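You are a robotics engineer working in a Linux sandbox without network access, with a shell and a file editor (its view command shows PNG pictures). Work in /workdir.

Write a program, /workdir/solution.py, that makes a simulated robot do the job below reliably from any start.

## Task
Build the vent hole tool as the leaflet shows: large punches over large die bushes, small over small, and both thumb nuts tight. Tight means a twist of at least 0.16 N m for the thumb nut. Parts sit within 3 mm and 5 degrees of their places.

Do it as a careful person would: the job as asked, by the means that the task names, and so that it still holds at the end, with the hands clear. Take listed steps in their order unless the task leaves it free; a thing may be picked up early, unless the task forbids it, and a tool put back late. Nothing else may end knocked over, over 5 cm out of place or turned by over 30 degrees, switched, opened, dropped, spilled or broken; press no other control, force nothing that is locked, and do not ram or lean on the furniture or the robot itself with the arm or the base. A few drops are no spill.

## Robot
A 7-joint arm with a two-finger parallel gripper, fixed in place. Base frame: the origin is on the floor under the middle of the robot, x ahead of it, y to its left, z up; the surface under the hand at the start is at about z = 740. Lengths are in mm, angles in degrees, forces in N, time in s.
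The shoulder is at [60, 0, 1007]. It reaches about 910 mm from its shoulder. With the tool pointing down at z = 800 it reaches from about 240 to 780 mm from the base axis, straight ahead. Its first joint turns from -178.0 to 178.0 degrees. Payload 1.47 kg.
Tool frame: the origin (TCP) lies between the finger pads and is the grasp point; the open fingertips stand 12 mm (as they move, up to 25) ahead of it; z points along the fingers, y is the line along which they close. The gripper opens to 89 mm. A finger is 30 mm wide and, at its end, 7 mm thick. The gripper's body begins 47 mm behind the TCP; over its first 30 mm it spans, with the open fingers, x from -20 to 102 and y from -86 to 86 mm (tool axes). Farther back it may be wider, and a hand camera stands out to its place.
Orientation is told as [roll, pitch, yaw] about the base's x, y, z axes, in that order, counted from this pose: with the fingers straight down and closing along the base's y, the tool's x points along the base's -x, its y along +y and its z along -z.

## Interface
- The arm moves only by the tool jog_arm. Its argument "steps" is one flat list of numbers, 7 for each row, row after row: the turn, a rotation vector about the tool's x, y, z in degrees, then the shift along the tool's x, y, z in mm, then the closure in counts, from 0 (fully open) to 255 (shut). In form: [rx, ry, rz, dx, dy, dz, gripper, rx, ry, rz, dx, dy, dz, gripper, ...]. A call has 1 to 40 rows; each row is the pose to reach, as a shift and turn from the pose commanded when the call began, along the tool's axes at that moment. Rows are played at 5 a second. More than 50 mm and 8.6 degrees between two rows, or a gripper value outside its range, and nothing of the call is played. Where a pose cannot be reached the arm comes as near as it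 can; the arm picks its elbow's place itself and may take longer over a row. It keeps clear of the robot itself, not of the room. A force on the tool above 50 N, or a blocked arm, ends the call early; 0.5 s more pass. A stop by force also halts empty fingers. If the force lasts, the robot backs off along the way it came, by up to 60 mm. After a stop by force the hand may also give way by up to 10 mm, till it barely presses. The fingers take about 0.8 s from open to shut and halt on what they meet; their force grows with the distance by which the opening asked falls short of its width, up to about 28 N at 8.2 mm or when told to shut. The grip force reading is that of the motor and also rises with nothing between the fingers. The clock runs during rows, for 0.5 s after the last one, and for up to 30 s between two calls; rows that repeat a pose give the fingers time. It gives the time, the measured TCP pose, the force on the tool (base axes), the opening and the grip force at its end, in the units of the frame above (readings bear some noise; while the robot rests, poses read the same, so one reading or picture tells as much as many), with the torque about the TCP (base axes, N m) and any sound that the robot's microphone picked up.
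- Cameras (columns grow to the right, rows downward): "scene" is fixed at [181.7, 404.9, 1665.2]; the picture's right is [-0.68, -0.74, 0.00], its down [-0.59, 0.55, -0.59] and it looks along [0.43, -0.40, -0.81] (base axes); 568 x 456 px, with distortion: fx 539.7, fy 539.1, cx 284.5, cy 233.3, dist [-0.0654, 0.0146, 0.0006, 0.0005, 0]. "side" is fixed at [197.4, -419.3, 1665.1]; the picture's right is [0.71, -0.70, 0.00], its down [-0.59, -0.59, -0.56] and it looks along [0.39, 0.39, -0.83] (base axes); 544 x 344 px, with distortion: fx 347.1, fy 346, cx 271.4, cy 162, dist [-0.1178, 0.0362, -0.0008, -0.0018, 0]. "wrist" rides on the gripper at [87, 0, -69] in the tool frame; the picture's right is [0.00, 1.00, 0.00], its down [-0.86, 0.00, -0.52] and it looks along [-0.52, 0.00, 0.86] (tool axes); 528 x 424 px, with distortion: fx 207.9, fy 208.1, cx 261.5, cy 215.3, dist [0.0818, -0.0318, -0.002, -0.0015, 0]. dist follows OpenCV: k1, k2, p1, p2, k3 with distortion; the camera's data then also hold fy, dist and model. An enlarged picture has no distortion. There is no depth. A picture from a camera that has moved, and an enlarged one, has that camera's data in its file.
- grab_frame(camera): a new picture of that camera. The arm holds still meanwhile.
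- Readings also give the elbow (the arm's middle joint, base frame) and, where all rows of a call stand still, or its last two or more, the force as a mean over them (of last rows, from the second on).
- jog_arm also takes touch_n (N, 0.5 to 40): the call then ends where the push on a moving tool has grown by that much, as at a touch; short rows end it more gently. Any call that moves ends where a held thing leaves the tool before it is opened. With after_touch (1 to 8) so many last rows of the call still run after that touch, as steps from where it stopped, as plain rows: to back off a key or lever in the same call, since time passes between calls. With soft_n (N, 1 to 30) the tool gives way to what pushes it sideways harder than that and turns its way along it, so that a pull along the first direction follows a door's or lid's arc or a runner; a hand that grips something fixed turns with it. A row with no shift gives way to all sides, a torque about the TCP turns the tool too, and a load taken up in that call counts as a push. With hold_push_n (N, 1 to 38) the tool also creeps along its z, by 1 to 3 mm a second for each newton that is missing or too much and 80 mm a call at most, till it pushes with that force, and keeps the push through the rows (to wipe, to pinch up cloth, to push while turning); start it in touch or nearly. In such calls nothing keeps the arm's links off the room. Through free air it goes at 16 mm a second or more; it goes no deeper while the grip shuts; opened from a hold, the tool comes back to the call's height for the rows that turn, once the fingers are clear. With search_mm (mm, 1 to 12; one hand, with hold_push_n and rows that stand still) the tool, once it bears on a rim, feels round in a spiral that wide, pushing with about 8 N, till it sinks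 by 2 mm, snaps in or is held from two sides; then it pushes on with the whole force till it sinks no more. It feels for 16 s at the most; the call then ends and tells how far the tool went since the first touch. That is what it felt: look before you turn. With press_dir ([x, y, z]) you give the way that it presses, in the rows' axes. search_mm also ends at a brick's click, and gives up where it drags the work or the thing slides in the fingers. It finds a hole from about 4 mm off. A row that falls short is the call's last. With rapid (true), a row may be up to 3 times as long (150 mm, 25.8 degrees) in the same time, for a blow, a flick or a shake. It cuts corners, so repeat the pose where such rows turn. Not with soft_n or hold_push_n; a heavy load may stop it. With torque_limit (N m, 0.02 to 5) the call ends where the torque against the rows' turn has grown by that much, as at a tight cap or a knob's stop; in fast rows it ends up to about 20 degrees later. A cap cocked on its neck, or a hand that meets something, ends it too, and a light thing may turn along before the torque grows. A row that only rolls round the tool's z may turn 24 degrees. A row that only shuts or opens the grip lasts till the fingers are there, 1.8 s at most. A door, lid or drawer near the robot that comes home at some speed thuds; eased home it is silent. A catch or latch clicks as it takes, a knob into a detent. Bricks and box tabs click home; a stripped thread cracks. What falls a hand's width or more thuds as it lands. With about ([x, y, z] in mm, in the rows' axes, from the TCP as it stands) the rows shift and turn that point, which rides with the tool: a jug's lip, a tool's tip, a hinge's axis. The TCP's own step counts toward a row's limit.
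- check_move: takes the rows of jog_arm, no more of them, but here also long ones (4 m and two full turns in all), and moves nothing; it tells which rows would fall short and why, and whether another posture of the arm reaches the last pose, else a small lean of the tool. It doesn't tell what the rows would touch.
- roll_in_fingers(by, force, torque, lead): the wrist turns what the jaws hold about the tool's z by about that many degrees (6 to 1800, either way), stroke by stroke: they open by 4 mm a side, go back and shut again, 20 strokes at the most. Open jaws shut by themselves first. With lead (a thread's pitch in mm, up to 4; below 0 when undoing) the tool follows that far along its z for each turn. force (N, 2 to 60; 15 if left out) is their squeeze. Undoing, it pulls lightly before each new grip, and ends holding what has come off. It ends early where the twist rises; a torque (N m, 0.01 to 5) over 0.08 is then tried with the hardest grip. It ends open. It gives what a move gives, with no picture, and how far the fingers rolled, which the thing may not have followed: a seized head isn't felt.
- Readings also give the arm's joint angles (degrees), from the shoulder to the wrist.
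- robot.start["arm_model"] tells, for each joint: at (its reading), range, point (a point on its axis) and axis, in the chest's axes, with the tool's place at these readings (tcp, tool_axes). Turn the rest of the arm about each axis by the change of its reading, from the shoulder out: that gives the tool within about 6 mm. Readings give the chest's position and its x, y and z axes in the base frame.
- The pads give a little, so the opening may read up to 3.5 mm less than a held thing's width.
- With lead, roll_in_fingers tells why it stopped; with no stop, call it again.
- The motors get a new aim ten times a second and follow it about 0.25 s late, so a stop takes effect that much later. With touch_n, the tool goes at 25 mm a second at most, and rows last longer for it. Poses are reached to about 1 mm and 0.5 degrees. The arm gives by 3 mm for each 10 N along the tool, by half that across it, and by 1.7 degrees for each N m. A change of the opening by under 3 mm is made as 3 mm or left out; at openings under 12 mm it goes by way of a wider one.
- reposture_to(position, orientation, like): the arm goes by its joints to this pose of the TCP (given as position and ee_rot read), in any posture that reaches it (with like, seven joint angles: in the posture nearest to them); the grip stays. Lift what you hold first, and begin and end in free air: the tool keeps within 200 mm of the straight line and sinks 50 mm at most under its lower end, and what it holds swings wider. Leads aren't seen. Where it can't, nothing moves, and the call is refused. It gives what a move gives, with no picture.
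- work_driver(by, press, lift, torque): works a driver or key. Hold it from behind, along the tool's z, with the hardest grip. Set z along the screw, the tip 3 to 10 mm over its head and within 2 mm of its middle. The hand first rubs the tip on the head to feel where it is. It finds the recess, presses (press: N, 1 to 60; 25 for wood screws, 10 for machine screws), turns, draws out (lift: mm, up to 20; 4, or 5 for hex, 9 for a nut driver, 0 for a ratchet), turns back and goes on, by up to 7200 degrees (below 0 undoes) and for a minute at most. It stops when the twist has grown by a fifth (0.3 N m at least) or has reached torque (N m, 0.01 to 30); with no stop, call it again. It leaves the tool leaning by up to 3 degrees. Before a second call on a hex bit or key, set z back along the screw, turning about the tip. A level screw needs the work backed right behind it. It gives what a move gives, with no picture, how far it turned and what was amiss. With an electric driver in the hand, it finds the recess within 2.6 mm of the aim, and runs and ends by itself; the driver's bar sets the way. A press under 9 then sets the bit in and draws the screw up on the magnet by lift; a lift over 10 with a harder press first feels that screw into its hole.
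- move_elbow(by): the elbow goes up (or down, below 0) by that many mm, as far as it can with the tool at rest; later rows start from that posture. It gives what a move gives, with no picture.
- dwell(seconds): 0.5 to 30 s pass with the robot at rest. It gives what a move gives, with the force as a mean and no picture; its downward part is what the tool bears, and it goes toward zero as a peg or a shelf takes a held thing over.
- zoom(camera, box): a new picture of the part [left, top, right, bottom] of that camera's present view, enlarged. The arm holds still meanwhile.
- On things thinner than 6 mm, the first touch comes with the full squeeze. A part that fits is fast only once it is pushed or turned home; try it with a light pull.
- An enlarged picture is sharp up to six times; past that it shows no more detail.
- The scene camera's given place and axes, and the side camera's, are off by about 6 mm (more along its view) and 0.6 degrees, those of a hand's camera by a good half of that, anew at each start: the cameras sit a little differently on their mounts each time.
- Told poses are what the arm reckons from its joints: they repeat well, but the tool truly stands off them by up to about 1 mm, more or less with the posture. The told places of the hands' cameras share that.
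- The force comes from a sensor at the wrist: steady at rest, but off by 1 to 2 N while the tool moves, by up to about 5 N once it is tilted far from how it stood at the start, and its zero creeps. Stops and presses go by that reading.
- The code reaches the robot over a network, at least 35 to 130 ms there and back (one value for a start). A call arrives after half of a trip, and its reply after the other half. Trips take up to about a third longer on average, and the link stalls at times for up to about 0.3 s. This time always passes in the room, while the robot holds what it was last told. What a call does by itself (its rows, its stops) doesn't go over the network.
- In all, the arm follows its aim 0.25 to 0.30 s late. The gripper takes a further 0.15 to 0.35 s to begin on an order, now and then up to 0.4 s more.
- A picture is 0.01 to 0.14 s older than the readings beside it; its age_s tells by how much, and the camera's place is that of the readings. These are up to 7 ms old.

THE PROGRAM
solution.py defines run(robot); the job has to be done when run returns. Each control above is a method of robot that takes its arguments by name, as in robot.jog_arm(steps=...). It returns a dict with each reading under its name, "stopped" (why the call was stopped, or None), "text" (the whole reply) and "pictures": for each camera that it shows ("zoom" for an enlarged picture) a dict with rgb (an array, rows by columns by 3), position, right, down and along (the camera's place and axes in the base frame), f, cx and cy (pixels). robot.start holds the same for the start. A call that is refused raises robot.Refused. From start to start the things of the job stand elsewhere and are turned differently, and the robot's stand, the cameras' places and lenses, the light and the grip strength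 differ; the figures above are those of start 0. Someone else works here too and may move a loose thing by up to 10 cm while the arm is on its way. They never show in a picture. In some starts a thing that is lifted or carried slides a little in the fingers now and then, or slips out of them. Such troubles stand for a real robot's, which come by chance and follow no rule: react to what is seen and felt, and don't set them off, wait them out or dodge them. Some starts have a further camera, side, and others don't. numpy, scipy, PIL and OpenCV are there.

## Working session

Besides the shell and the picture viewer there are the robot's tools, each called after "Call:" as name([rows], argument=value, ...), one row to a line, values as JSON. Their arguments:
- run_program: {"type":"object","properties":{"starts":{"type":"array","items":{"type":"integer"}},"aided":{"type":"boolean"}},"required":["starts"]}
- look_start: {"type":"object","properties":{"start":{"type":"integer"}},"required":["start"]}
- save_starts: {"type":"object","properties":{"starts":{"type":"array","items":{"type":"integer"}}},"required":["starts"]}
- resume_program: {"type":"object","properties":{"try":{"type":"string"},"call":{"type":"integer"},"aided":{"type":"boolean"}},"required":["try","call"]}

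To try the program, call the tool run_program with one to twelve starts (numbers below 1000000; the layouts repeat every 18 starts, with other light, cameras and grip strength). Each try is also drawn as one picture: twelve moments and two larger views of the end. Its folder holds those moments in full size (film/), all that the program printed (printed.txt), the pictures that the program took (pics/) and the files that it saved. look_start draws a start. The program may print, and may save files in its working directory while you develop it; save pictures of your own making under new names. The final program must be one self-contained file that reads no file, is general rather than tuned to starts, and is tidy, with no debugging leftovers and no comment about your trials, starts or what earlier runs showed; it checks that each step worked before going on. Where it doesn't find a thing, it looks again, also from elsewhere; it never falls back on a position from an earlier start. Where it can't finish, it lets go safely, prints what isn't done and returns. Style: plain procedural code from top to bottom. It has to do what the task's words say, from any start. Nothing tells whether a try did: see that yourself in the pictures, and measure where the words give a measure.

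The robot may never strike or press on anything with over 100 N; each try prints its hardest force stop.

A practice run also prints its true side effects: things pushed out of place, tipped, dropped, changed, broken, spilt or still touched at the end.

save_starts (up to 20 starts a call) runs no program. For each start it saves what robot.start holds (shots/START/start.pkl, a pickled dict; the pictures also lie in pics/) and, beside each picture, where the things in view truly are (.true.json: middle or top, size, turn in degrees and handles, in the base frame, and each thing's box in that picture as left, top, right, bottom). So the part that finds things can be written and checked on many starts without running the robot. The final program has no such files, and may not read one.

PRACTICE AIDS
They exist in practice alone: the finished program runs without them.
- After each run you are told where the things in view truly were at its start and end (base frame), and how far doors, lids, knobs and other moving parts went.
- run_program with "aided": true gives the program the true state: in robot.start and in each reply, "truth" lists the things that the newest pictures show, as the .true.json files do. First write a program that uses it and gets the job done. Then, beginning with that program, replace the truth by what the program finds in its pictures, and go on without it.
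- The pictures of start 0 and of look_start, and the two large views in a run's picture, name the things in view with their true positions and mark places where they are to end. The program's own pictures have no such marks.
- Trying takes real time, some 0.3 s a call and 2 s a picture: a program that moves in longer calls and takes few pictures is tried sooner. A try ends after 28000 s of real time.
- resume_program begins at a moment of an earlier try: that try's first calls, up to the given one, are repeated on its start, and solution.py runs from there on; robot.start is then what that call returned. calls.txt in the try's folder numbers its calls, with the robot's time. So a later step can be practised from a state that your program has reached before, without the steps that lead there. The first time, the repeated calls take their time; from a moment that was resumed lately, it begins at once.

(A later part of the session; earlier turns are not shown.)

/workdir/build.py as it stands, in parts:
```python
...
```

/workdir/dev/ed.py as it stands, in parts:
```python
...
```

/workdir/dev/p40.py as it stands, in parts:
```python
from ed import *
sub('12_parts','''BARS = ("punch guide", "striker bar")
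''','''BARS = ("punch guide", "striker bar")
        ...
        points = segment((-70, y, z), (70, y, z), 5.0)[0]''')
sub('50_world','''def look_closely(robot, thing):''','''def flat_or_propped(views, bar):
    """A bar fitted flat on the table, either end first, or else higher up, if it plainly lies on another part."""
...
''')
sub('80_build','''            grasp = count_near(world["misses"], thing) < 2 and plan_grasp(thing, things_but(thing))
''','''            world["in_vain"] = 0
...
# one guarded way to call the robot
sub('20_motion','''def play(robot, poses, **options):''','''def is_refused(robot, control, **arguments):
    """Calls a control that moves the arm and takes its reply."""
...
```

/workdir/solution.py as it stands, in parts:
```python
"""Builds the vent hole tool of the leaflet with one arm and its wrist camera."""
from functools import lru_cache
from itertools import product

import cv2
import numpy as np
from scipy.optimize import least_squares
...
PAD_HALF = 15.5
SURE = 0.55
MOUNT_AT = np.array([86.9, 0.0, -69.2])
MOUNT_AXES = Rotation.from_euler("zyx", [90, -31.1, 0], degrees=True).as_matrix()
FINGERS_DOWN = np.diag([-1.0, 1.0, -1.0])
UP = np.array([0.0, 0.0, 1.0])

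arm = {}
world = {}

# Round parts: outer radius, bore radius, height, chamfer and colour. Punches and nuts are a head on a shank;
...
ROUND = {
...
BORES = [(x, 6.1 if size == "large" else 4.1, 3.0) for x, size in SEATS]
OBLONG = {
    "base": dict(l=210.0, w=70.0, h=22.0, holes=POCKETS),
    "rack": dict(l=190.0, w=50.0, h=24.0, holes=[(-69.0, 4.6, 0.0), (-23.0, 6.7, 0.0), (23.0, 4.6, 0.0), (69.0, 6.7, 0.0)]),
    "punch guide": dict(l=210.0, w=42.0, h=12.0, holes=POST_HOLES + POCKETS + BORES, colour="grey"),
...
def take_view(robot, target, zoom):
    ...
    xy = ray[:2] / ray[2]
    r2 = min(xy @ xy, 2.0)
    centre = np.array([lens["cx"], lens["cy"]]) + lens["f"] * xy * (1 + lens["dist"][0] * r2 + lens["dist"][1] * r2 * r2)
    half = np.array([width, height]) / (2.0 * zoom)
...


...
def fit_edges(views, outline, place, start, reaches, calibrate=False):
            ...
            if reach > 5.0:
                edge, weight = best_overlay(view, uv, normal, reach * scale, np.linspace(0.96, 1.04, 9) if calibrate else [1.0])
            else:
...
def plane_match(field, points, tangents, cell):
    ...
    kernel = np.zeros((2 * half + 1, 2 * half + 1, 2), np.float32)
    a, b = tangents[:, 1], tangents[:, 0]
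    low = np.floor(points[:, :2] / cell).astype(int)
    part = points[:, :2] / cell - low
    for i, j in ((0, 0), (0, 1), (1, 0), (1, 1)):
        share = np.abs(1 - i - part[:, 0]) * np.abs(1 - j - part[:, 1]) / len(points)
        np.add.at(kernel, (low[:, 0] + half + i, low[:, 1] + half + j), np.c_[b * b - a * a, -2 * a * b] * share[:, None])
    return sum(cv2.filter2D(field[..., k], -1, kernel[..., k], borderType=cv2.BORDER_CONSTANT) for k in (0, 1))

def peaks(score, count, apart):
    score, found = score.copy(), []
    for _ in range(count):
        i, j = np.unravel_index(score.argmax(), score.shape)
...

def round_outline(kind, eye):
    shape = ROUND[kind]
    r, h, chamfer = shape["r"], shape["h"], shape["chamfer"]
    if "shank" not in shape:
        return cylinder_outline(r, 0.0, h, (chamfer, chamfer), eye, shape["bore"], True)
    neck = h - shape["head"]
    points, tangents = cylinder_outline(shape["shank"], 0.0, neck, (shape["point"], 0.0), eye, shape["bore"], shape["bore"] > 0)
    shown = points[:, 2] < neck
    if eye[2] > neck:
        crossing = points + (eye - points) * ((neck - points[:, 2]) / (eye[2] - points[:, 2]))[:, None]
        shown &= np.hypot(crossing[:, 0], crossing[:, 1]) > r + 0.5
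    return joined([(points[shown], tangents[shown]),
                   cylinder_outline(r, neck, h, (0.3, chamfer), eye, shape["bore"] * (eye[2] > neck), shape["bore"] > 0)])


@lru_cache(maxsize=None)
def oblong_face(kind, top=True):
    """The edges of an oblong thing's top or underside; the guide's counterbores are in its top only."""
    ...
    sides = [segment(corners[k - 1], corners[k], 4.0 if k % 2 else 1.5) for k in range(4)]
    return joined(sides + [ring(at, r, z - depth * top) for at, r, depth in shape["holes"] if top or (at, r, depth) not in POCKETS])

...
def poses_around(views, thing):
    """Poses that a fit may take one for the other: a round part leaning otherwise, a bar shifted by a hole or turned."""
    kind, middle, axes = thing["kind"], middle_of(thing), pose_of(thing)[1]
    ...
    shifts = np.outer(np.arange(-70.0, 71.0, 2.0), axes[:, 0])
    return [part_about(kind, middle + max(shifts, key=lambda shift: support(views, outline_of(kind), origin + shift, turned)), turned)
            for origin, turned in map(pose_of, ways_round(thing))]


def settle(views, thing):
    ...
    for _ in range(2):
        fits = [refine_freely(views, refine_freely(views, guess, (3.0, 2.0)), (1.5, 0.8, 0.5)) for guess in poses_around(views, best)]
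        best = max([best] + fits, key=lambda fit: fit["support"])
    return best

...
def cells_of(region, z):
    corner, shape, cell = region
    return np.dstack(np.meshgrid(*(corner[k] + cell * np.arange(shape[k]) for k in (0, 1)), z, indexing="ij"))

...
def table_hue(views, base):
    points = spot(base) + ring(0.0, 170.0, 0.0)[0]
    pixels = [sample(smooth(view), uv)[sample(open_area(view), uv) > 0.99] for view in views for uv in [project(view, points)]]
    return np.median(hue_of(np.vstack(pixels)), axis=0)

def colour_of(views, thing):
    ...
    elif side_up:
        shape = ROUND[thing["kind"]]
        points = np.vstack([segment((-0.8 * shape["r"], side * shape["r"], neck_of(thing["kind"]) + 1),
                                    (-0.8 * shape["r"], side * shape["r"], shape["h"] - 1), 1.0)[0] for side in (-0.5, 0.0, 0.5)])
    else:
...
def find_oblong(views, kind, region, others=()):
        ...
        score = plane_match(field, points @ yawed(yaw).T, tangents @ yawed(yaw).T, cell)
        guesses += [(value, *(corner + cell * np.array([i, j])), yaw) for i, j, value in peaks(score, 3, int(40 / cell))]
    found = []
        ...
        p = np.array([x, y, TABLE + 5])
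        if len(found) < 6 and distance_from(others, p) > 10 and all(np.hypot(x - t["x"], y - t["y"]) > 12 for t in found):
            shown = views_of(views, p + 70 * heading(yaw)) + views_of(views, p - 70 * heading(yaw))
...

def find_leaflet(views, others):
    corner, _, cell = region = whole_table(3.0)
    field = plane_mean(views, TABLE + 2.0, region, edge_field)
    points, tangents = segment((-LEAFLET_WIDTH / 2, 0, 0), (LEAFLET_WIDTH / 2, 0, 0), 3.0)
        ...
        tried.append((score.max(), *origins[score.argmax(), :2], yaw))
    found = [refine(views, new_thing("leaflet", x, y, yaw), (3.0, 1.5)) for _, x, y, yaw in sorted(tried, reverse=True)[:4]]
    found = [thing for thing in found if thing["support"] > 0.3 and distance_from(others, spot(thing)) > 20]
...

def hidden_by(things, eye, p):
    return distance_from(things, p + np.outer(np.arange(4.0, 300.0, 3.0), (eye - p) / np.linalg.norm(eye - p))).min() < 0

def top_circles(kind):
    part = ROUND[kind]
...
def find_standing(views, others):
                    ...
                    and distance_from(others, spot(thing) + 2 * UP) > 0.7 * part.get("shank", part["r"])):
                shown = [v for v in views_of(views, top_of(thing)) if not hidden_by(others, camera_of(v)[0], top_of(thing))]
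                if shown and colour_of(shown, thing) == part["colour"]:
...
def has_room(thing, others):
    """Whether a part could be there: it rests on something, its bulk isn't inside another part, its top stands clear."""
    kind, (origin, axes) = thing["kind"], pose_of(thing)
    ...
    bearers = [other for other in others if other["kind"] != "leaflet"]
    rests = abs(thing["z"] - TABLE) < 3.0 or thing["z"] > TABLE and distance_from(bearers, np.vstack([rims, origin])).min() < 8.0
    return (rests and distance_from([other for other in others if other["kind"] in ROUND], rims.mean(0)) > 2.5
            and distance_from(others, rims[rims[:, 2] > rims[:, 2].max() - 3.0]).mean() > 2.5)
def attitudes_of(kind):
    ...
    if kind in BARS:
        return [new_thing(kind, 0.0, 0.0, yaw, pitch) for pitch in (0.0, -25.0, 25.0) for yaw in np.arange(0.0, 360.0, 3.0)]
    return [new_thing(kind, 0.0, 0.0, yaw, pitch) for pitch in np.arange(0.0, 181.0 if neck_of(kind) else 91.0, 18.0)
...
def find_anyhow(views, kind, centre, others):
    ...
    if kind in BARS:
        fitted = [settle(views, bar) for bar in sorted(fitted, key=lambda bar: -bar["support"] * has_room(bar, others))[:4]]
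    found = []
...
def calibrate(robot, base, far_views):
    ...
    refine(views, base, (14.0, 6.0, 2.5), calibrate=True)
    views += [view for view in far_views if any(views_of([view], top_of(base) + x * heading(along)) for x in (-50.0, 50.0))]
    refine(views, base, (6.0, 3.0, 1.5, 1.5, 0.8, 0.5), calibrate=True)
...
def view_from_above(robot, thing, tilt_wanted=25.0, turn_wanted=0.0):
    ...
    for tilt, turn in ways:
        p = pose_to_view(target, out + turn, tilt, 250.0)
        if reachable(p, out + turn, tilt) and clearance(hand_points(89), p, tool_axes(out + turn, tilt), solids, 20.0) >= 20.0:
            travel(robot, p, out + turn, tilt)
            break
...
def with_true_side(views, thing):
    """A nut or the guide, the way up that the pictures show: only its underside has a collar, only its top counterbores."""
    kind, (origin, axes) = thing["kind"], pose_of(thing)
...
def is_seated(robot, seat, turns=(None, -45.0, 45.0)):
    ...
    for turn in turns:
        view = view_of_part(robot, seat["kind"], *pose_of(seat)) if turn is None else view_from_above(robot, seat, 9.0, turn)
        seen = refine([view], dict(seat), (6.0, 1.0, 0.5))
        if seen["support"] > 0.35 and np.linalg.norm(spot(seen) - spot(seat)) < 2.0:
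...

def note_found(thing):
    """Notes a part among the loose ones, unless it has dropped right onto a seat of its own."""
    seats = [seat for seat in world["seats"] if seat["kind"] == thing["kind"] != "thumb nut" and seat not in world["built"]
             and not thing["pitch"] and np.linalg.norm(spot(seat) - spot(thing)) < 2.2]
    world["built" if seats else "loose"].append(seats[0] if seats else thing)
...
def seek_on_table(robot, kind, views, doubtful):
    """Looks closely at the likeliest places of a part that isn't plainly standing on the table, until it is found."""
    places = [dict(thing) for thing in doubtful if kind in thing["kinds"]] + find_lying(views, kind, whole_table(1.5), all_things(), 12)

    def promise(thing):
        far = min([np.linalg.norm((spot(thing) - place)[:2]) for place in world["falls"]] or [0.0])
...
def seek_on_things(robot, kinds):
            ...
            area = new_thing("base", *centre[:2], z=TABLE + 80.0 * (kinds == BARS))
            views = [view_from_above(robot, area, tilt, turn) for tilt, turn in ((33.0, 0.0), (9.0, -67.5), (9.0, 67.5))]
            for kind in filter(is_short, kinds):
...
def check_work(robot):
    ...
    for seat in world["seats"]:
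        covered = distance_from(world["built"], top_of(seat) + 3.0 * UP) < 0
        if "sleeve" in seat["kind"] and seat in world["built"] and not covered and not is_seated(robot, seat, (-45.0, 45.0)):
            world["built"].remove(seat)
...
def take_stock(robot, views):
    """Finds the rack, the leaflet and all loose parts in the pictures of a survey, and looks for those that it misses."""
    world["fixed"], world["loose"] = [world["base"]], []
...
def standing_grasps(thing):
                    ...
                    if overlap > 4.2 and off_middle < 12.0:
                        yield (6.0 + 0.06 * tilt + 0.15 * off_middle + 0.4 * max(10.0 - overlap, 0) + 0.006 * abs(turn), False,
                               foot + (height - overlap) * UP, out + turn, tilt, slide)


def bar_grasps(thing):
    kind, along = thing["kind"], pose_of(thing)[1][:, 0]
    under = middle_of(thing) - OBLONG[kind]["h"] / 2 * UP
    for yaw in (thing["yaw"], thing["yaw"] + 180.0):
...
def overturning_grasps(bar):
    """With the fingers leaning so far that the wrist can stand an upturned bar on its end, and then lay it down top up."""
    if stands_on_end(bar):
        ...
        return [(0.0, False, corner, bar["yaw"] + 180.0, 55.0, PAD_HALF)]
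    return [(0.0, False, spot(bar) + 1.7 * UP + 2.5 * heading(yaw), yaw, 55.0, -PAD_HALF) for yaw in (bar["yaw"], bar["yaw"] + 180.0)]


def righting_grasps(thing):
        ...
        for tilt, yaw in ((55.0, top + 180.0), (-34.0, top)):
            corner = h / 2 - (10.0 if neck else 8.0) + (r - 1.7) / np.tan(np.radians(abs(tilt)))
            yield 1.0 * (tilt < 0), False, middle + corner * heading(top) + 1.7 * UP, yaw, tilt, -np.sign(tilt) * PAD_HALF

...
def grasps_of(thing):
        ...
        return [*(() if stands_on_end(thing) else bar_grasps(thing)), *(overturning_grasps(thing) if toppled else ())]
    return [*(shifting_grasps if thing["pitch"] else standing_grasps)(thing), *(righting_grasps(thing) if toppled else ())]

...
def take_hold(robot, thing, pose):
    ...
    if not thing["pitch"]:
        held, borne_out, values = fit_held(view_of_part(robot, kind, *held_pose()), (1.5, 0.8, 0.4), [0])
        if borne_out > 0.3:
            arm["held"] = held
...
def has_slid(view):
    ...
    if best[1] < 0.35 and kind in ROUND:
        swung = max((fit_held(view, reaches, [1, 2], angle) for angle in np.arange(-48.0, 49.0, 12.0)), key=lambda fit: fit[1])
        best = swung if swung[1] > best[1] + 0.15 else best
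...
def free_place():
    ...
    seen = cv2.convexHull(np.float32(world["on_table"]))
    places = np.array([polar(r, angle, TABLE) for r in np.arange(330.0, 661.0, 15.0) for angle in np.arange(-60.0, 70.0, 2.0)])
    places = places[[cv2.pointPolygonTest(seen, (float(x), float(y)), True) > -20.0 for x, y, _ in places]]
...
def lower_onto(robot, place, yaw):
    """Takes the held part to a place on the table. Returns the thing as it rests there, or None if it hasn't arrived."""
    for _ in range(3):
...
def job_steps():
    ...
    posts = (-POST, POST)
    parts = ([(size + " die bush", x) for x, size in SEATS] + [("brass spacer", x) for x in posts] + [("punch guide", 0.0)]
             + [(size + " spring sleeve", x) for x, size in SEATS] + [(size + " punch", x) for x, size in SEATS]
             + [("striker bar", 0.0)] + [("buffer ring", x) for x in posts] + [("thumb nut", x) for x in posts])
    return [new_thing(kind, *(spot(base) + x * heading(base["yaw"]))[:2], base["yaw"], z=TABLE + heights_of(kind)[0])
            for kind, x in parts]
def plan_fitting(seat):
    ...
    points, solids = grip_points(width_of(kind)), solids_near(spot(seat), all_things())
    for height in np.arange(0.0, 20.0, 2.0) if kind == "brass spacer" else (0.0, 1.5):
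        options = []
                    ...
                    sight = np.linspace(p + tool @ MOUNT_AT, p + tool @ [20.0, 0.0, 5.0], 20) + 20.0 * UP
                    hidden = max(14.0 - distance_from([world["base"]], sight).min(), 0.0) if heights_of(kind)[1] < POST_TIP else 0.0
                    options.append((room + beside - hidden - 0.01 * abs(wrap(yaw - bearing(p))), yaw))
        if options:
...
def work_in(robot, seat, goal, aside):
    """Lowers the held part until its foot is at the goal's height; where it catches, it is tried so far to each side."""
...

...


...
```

```bash
cd /workdir/dev; cat > p43.py <<'EOF'
from ed import *
sub('10_head','''"""Builds the vent hole tool of the leaflet with one arm and its wrist camera."""''','''"""Builds the vent hole tool of the leaflet with one arm and its wrist camera.

The arm surveys the table, finds the base and measures the camera's mount on it. Then it works through the
leaflet's steps: it looks closely at a part, grips it, checks how it sits in the fingers, lowers it onto its
seat by touch and looks whether it is there. A part that has fallen or been moved is looked for anew.
"""''')
sub('12_parts','''    "rack": dict(l=190.0, w=50.0, h=24.0, holes=[(-69.0, 4.6, 0.0), (-23.0, 6.7, 0.0), (23.0, 4.6, 0.0), (69.0, 6.7, 0.0)]),''',
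'''    "rack": dict(l=190.0, w=50.0, h=24.0, holes=RACK_HOLES),''')
sub('12_parts','''OBLONG = {
''','''RACK_HOLES = [(-69.0, 4.6, 0.0), (-23.0, 6.7, 0.0), (23.0, 4.6, 0.0), (69.0, 6.7, 0.0)]
OBLONG = {
''')
sub('20_motion','''    r2 = min(xy @ xy, 2.0)
    centre = np.array([lens["cx"], lens["cy"]]) + lens["f"] * xy * (1 + lens["dist"][0] * r2 + lens["dist"][1] * r2 * r2)''',
'''    r2, (k1, k2) = min(xy @ xy, 2.0), lens["dist"][:2]
    centre = np.array([lens["cx"], lens["cy"]]) + lens["f"] * xy * (1 + k1 * r2 + k2 * r2 * r2)''')
sub('30_vision','''                edge, weight = best_overlay(view, uv, normal, reach * scale, np.linspace(0.96, 1.04, 9) if calibrate else [1.0])''',
'''                sizes = np.linspace(0.96, 1.04, 9) if calibrate else [1.0]
                edge, weight = best_overlay(view, uv, normal, reach * scale, sizes)''')
sub('30_vision','''    a, b = tangents[:, 1], tangents[:, 0]
    low =''','''    a, b = tangents[:, 1], tangents[:, 0]
    doubled = np.c_[b * b - a * a, -2 * a * b]
    low =''')
sub('30_vision','np.c_[b * b - a * a, -2 * a * b] * share[:, None])','doubled * share[:, None])')
sub('30_vision','''def peaks(score, count, apart):
''','''def peaks(score, count, apart):
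    """The highest cells of a map that lie so far apart: (row, column, value)."""
''')
cut('35_models','def round_outline','@lru_cache','''def round_outline(kind, eye):
    """What shows of a round part from a point in its own frame; a head hides some of its shank."""
    shape = ROUND[kind]
    r, h, bore, chamfer = shape["r"], shape["h"], shape["bore"], shape["chamfer"]
    if "shank" not in shape:
        return cylinder_outline(r, 0.0, h, (chamfer, chamfer), eye, bore, True)
    neck = h - shape["head"]
    points, tangents = cylinder_outline(shape["shank"], 0.0, neck, (shape["point"], 0.0), eye, bore, bore > 0)
    shown = points[:, 2] < neck
    if eye[2] > neck:
        crossing = points + (eye - points) * ((neck - points[:, 2]) / (eye[2] - points[:, 2]))[:, None]
        shown &= np.hypot(crossing[:, 0], crossing[:, 1]) > r + 0.5
    return joined([(points[shown], tangents[shown]),
                   cylinder_outline(r, neck, h, (0.3, chamfer), eye, bore * (eye[2] > neck), bore > 0)])


''')
sub('35_models','''    return joined(sides + [ring(at, r, z - depth * top) for at, r, depth in shape["holes"] if top or (at, r, depth) not in POCKETS])''',
'''    holes = [hole for hole in shape["holes"] if top or hole not in POCKETS]
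    return joined(sides + [ring(at, r, z - depth * top) for at, r, depth in holes])''')
sub('35_models','''"""Poses that a fit may take one for the other: a round part leaning otherwise, a bar shifted by a hole or turned."""''',
'''"""Poses that a fit may confuse: a round part leaning otherwise, a bar shifted by a hole or turned."""''')
sub('35_models','''    return [part_about(kind, middle + max(shifts, key=lambda shift: support(views, outline_of(kind), origin + shift, turned)), turned)
            for origin, turned in map(pose_of, ways_round(thing))]
''','''    poses = []
    for origin, turned in map(pose_of, ways_round(thing)):
        best = max(shifts, key=lambda shift: support(views, outline_of(kind), origin + shift, turned))
        poses.append(part_about(kind, middle + best, turned))
    return poses
''')
sub('35_models','''        fits = [refine_freely(views, refine_freely(views, guess, (3.0, 2.0)), (1.5, 0.8, 0.5)) for guess in poses_around(views, best)]
''','''        fits = [refine_freely(views, refine_freely(views, guess, (3.0, 2.0)), (1.5, 0.8, 0.5))
                for guess in poses_around(views, best)]
''')
sub('40_find','''    pixels = [sample(smooth(view), uv)[sample(open_area(view), uv) > 0.99] for view in views for uv in [project(view, points)]]
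''','''    pixels = []
    for view in views:
        uv = project(view, points)
        pixels.append(sample(smooth(view), uv)[sample(open_area(view), uv) > 0.99])
''')
cut('40_find','''        shape = ROUND[thing["kind"]]
        points = np.vstack([segment''','''    else:
        shape = ROUND[thing["kind"]]
        points = ring''','''        r, low, high = ROUND[thing["kind"]]["r"], neck_of(thing["kind"]) + 1, ROUND[thing["kind"]]["h"] - 1
        points = np.vstack([segment((-0.8 * r, y, low), (-0.8 * r, y, high), 1.0)[0] for y in (-0.5 * r, 0.0, 0.5 * r)])
''')
sub('40_find','''    corner, shape, cell = region
    field = plane_mean(views, TABLE + OBLONG''','''    corner, _, cell = region
    field = plane_mean(views, TABLE + OBLONG''')
sub('40_find','''        guesses += [(value, *(corner + cell * np.array([i, j])), yaw) for i, j, value in peaks(score, 3, int(40 / cell))]''',
'''        for i, j, value in peaks(score, 3, int(40 / cell)):
            guesses.append((value, *(corner + cell * np.array([i, j])), yaw))''')
sub('40_find','''        if len(found) < 6 and distance_from(others, p) > 10 and all(np.hypot(x - t["x"], y - t["y"]) > 12 for t in found):''',
'''        is_new = all(np.hypot(x - thing["x"], y - thing["y"]) > 12 for thing in found)
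        if len(found) < 6 and is_new and distance_from(others, p) > 10:''')
sub('40_find','''def find_leaflet(views, others):
''','''def find_leaflet(views, others):
    """The leaflet, found by its long lower edge and then slid along that to where its sides fit; or None."""
''')
sub('40_find','''    found = [refine(views, new_thing("leaflet", x, y, yaw), (3.0, 1.5)) for _, x, y, yaw in sorted(tried, reverse=True)[:4]]''',
'''    tried.sort(reverse=True)
    found = [refine(views, new_thing("leaflet", x, y, yaw), (3.0, 1.5)) for _, x, y, yaw in tried[:4]]''')
cut('40_find','def hidden_by','def top_circles','''def hidden_by(things, view, p):
    sight = camera_of(view)[0] - p
    return distance_from(things, p + np.outer(np.arange(4.0, 300.0, 3.0), sight / np.linalg.norm(sight))).min() < 0


''')
sub('40_find','''[v for v in views_of(views, top_of(thing)) if not hidden_by(others, camera_of(v)[0], top_of(thing))]''','''[view for view in views_of(views, top_of(thing)) if not hidden_by(others, view, top_of(thing))]''')
sub('40_find','''"""Whether a part could be there: it rests on something, its bulk isn't inside another part, its top stands clear."""''',
'''"""Whether a part could be there: it rests on something, isn't inside another part, and its top stands clear."""''')
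sub('40_find','''    rests = abs(thing["z"] - TABLE) < 3.0 or thing["z"] > TABLE and distance_from(bearers, np.vstack([rims, origin])).min() < 8.0
''','''    borne = thing["z"] > TABLE and distance_from(bearers, np.vstack([rims, origin])).min() < 8.0
    rests = borne or abs(thing["z"] - TABLE) < 3.0
''')
sub('40_find','''        return [new_thing(kind, 0.0, 0.0, yaw, pitch) for pitch in (0.0, -25.0, 25.0) for yaw in np.arange(0.0, 360.0, 3.0)]''',
'''        return [new_thing(kind, 0.0, 0.0, yaw, pitch) for pitch in (0.0, -25.0, 25.0) for yaw in range(0, 360, 3)]''')
sub('40_find','''        fitted = [settle(views, bar) for bar in sorted(fitted, key=lambda bar: -bar["support"] * has_room(bar, others))[:4]]''',
'''        fitted.sort(key=lambda bar: -bar["support"] * has_room(bar, others))
        fitted = [settle(views, bar) for bar in fitted[:4]]''')
sub('50_world','''    views += [view for view in far_views if any(views_of([view], top_of(base) + x * heading(along)) for x in (-50.0, 50.0))]''',
'''    ends = [top_of(base) + x * heading(along) for x in (-50.0, 50.0)]
    views += [view for view in far_views if any(views_of([view], end) for end in ends)]''')
sub('50_world','''        p = pose_to_view(target, out + turn, tilt, 250.0)
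        if reachable(p, out + turn, tilt) and clearance(hand_points(89), p, tool_axes(out + turn, tilt), solids, 20.0) >= 20.0:
            travel(robot, p, out + turn, tilt)''','''        yaw = out + turn
        p = pose_to_view(target, yaw, tilt, 250.0)
        if reachable(p, yaw, tilt) and clearance(hand_points(89), p, tool_axes(yaw, tilt), solids, 20.0) >= 20.0:
            travel(robot, p, yaw, tilt)''')
sub('50_world','''"""A nut or the guide, the way up that the pictures show: only its underside has a collar, only its top counterbores."""''',
'''"""A nut or the guide, the way up that the pictures show: a nut has a collar below, the guide counterbores above."""''')
sub('50_world','''        view = view_of_part(robot, seat["kind"], *pose_of(seat)) if turn is None else view_from_above(robot, seat, 9.0, turn)
''','''        if turn is None:
            view = view_of_part(robot, seat["kind"], *pose_of(seat))
        else:
            view = view_from_above(robot, seat, 9.0, turn)
''')
sub('50_world','''    seats = [seat for seat in world["seats"] if seat["kind"] == thing["kind"] != "thumb nut" and seat not in world["built"]
             and not thing["pitch"] and np.linalg.norm(spot(seat) - spot(thing)) < 2.2]''',
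'''    seats = [seat for seat in empty_seats() if seat["kind"] == thing["kind"] != "thumb nut"
             and not thing["pitch"] and np.linalg.norm(spot(seat) - spot(thing)) < 2.2]''')
sub('50_world','''def note_found(thing):''','''def empty_seats():
    return [seat for seat in world["seats"] if seat not in world["built"]]


def note_found(thing):''')
sub('50_world','''    places = [dict(thing) for thing in doubtful if kind in thing["kinds"]] + find_lying(views, kind, whole_table(1.5), all_things(), 12)
''','''    places = [dict(thing) for thing in doubtful if kind in thing["kinds"]]
    places += find_lying(views, kind, whole_table(1.5), all_things(), 12)
''')
sub('50_world','''            views = [view_from_above(robot, area, tilt, turn) for tilt, turn in ((33.0, 0.0), (9.0, -67.5), (9.0, 67.5))]''',
'''            views = [view_from_above(robot, area, *way) for way in ((33.0, 0.0), (9.0, -67.5), (9.0, 67.5))]''')
sub('50_world','''        covered = distance_from(world["built"], top_of(seat) + 3.0 * UP) < 0
        if "sleeve" in seat["kind"] and seat in world["built"] and not covered and not is_seated(robot, seat, (-45.0, 45.0)):''',
'''        exposed = seat in world["built"] and distance_from(world["built"], top_of(seat) + 3.0 * UP) >= 0
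        if "sleeve" in seat["kind"] and exposed and not is_seated(robot, seat, (-45.0, 45.0)):''')
sub('50_world','''"""Finds the rack, the leaflet and all loose parts in the pictures of a survey, and looks for those that it misses."""''',
'''"""Finds the rack, the leaflet and the loose parts in a survey's pictures, and looks for those that it misses."""''')
sub('70_pick','''                        yield (6.0 + 0.06 * tilt + 0.15 * off_middle + 0.4 * max(10.0 - overlap, 0) + 0.006 * abs(turn), False,
                               foot + (height - overlap) * UP, out + turn, tilt, slide)''',
'''                        cost = 6.0 + 0.06 * tilt + 0.15 * off_middle + 0.4 * max(10.0 - overlap, 0) + 0.006 * abs(turn)
                        yield cost, False, foot + (height - overlap) * UP, out + turn, tilt, slide''')
sub('70_pick','''def bar_grasps(thing):
''','''def bar_grasps(thing):
    """Across a bar near its middle: upright for assembly, or leaning to get at it at all."""
''')
sub('70_pick','''"""With the fingers leaning so far that the wrist can stand an upturned bar on its end, and then lay it down top up."""''',
'''"""With the fingers leaning so far that the wrist can stand an upturned bar on end, and then lay it top up."""''')
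sub('70_pick','''    return [(0.0, False, spot(bar) + 1.7 * UP + 2.5 * heading(yaw), yaw, 55.0, -PAD_HALF) for yaw in (bar["yaw"], bar["yaw"] + 180.0)]''',
'''    return [(0.0, False, spot(bar) + 1.7 * UP + 2.5 * heading(yaw), yaw, 55.0, -PAD_HALF)
            for yaw in (bar["yaw"], bar["yaw"] + 180.0)]''')
sub('70_pick','''            corner = h / 2 - (10.0 if neck else 8.0) + (r - 1.7) / np.tan(np.radians(abs(tilt)))
            yield 1.0 * (tilt < 0), False, middle + corner * heading(top) + 1.7 * UP, yaw, tilt, -np.sign(tilt) * PAD_HALF''',
'''            along = h / 2 - (10.0 if neck else 8.0) + (r - 1.7) / np.tan(np.radians(abs(tilt)))
            corner = middle + along * heading(top) + 1.7 * UP
            yield 1.0 * (tilt < 0), False, corner, yaw, tilt, -np.sign(tilt) * PAD_HALF''')
sub('70_pick','''    return [*(shifting_grasps if thing["pitch"] else standing_grasps)(thing), *(righting_grasps(thing) if toppled else ())]''',
'''    plain = shifting_grasps(thing) if thing["pitch"] else standing_grasps(thing)
    return [*plain, *(righting_grasps(thing) if toppled else ())]''')
sub('70_pick','''        swung = max((fit_held(view, reaches, [1, 2], angle) for angle in np.arange(-48.0, 49.0, 12.0)), key=lambda fit: fit[1])''',
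'''        swings = [fit_held(view, reaches, [1, 2], angle) for angle in np.arange(-48.0, 49.0, 12.0)]
        swung = max(swings, key=lambda fit: fit[1])''')
sub('70_pick','''np.array([polar(r, angle, TABLE) for r in np.arange(330.0, 661.0, 15.0) for angle in np.arange(-60.0, 70.0, 2.0)])''',
'''np.array([polar(r, angle, TABLE) for r in range(330, 661, 15) for angle in range(-60, 70, 2)])''')
sub('70_pick','''"""Takes the held part to a place on the table. Returns the thing as it rests there, or None if it hasn't arrived."""''',
'''"""Takes the held part to a place on the table. Returns it as it rests there, or None if it hasn't arrived."""''')
sub('70_pick','''        held, borne_out, values = fit_held(view_of_part(robot, kind, *held_pose()), (1.5, 0.8, 0.4), [0])
        dbg("   in hand", values, "s%.2f" % borne_out)''','''        held, borne_out, _ = fit_held(view_of_part(robot, kind, *held_pose()), (1.5, 0.8, 0.4), [0])
        dbg("   in hand", _, "s%.2f" % borne_out)''')
cut('80_build','''    parts = ([(size''','''    return [new_thing(kind, *(spot(base)''','''    parts = [(size + " die bush", x) for x, size in SEATS]
    parts += [("brass spacer", x) for x in posts] + [("punch guide", 0.0)]
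    parts += [(size + " spring sleeve", x) for x, size in SEATS] + [(size + " punch", x) for x, size in SEATS]
    parts += [("striker bar", 0.0)] + [("buffer ring", x) for x in posts] + [("thumb nut", x) for x in posts]
''')
sub('80_build','''                    hidden = max(14.0 - distance_from([world["base"]], sight).min(), 0.0) if heights_of(kind)[1] < POST_TIP else 0.0
''','''                    hidden = max(14.0 - distance_from([world["base"]], sight).min(), 0.0) * below_posts
''')
sub('80_build','''    for height in np.arange(0.0, 20.0, 2.0) if kind''','''    below_posts = heights_of(kind)[1] < POST_TIP
    for height in np.arange(0.0, 20.0, 2.0) if kind''')
sub('80_build','''"""Lowers the held part until its foot is at the goal's height; where it catches, it is tried so far to each side."""''',
'''"""Lowers the held part's foot to the goal's height; where it catches, it is tried so far to each side."""''')
sub('80_build','''    offset = out * fit_edges([view], lambda eye: far_rim, lambda v: (mouth + v[0] * out, np.eye(3)), [0.0], (2.0, 1.0, 0.5))
''','''    offset = out * fit_edges([view], lambda eye: far_rim, lambda shift: (mouth + shift * out, np.eye(3)), [0.0],
                             (2.0, 1.0, 0.5))
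''')
sub('80_build','''    world.update(fixed=[], built=[], loose=[], seats=[], falls=[], empty=[], misses=[], leaflet=None, surveys=0, in_vain=0,
                 known=False)''','''    world.update(fixed=[], built=[], loose=[], seats=[], falls=[], empty=[], misses=[], leaflet=None,
                 surveys=0, in_vain=0, known=False)''')
sub('80_build','''    while len(world["built"]) < len(world["seats"]):
        step = next(k for k, seat in enumerate(world["seats"]) if seat not in world["built"])
        seat = world["seats"][step]
''','''    while empty_seats():
        seat = empty_seats()[0]
        step = world["seats"].index(seat)
''')
sub('80_build','''    return [seat for seat in world["seats"] if seat not in world["built"]]
''','''    return empty_seats()
''')
sub('10_head','''arm = {}
world = {}
''','''# What is known of the arm (its last reply, its aim, what it holds) and of the things on the table.
arm = {}
world = {}
''')
sub('10_head','''SURE = 0.55
MOUNT_AT''','''MOUNT_AT''')
sub('10_head','''UP = np.array([0.0, 0.0, 1.0])
''','''UP = np.array([0.0, 0.0, 1.0])

# The share of a thing's outline that pictures have to bear out for it to be found beyond doubt.
SURE = 0.55
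''')
EOF
python3 p43.py; cd ..; python3 build.py --final; awk 'length>120' solution.py; wc solution.py; grep -n "dbg\|DBG\|pickle\|traceback\|tag" solution.py; sed -n 1,50p solution.py
```

```text
 2070 13024 99435 solution.py
"""Builds the vent hole tool of the leaflet with one arm and its wrist camera.

The arm surveys the table, finds the base and measures the camera's mount on it. Then it works through the
leaflet's steps: it looks closely at a part, grips it, checks how it sits in the fingers, lowers it onto its
seat by touch and looks whether it is there. A part that has fallen or been moved is looked for anew.
"""
from functools import lru_cache
from itertools import product

import cv2
import numpy as np
from scipy.optimize import least_squares
from scipy.spatial.transform import Rotation


# Arm and camera. A pose is (point, yaw, tilt): the camera's side of the hand faces along yaw,
# the fingers lean that way by tilt, and the line along which they close stays level.
TABLE = 740.0
SHOULDER = np.array([60.0, 0.0, 1007.0])
FULL_GAP = 88.9
SPARE = 6.0
PAD_HALF = 15.5
MOUNT_AT = np.array([86.9, 0.0, -69.2])
MOUNT_AXES = Rotation.from_euler("zyx", [90, -31.1, 0], degrees=True).as_matrix()
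FINGERS_DOWN = np.diag([-1.0, 1.0, -1.0])
UP = np.array([0.0, 0.0, 1.0])

# The share of a thing's outline that pictures have to bear out for it to be found beyond doubt.
SURE = 0.55

# What is known of the arm (its last reply, its aim, what it holds) and of the things on the table.
arm = {}
world = {}

# Round parts: outer radius, bore radius, height, chamfer and colour. Punches and nuts are a head on a shank;
# the rubber ring stays round only if the fingers stop at a set opening.
ROUND = {
    "large die bush": dict(r=11.0, bore=6.05, h=22.0, chamfer=1.0, colour="grey"),
    "small die bush": dict(r=8.0, bore=4.05, h=22.0, chamfer=1.0, colour="grey"),
    "brass spacer": dict(r=11.0, bore=6.4, h=14.0, chamfer=0.5, colour="yellow"),
    "large spring sleeve": dict(r=11.0, bore=6.25, h=22.0, chamfer=1.0, colour="yellow"),
    "small spring sleeve": dict(r=8.0, bore=4.25, h=22.0, chamfer=1.0, colour="red"),
    "large punch": dict(r=9.0, bore=0.0, h=41.0, chamfer=0.5, colour="grey", shank=6.0, head=10.0, point=2.0),
    "small punch": dict(r=7.0, bore=0.0, h=41.0, chamfer=0.5, colour="grey", shank=4.0, head=10.0, point=2.0),
    "buffer ring": dict(r=12.0, bore=6.35, h=8.0, chamfer=0.0, colour="grey", grip=22.0),
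    "thumb nut": dict(r=14.5, bore=4.25, h=15.0, chamfer=0.0, colour="yellow", shank=8.0, head=10.5, point=0.0),
}

# Oblong things: length, width, height and holes (place along the length, radius, depth below the top).
POST = 84.0
```

```bash
cd /workdir; cp -r src src_034; python3 build.py dev/wrap.py; df -h /workdir | tail -1; du -sh runs
```

```text
/dev/vda        252G   15G   67G  19% /
14G	runs
```

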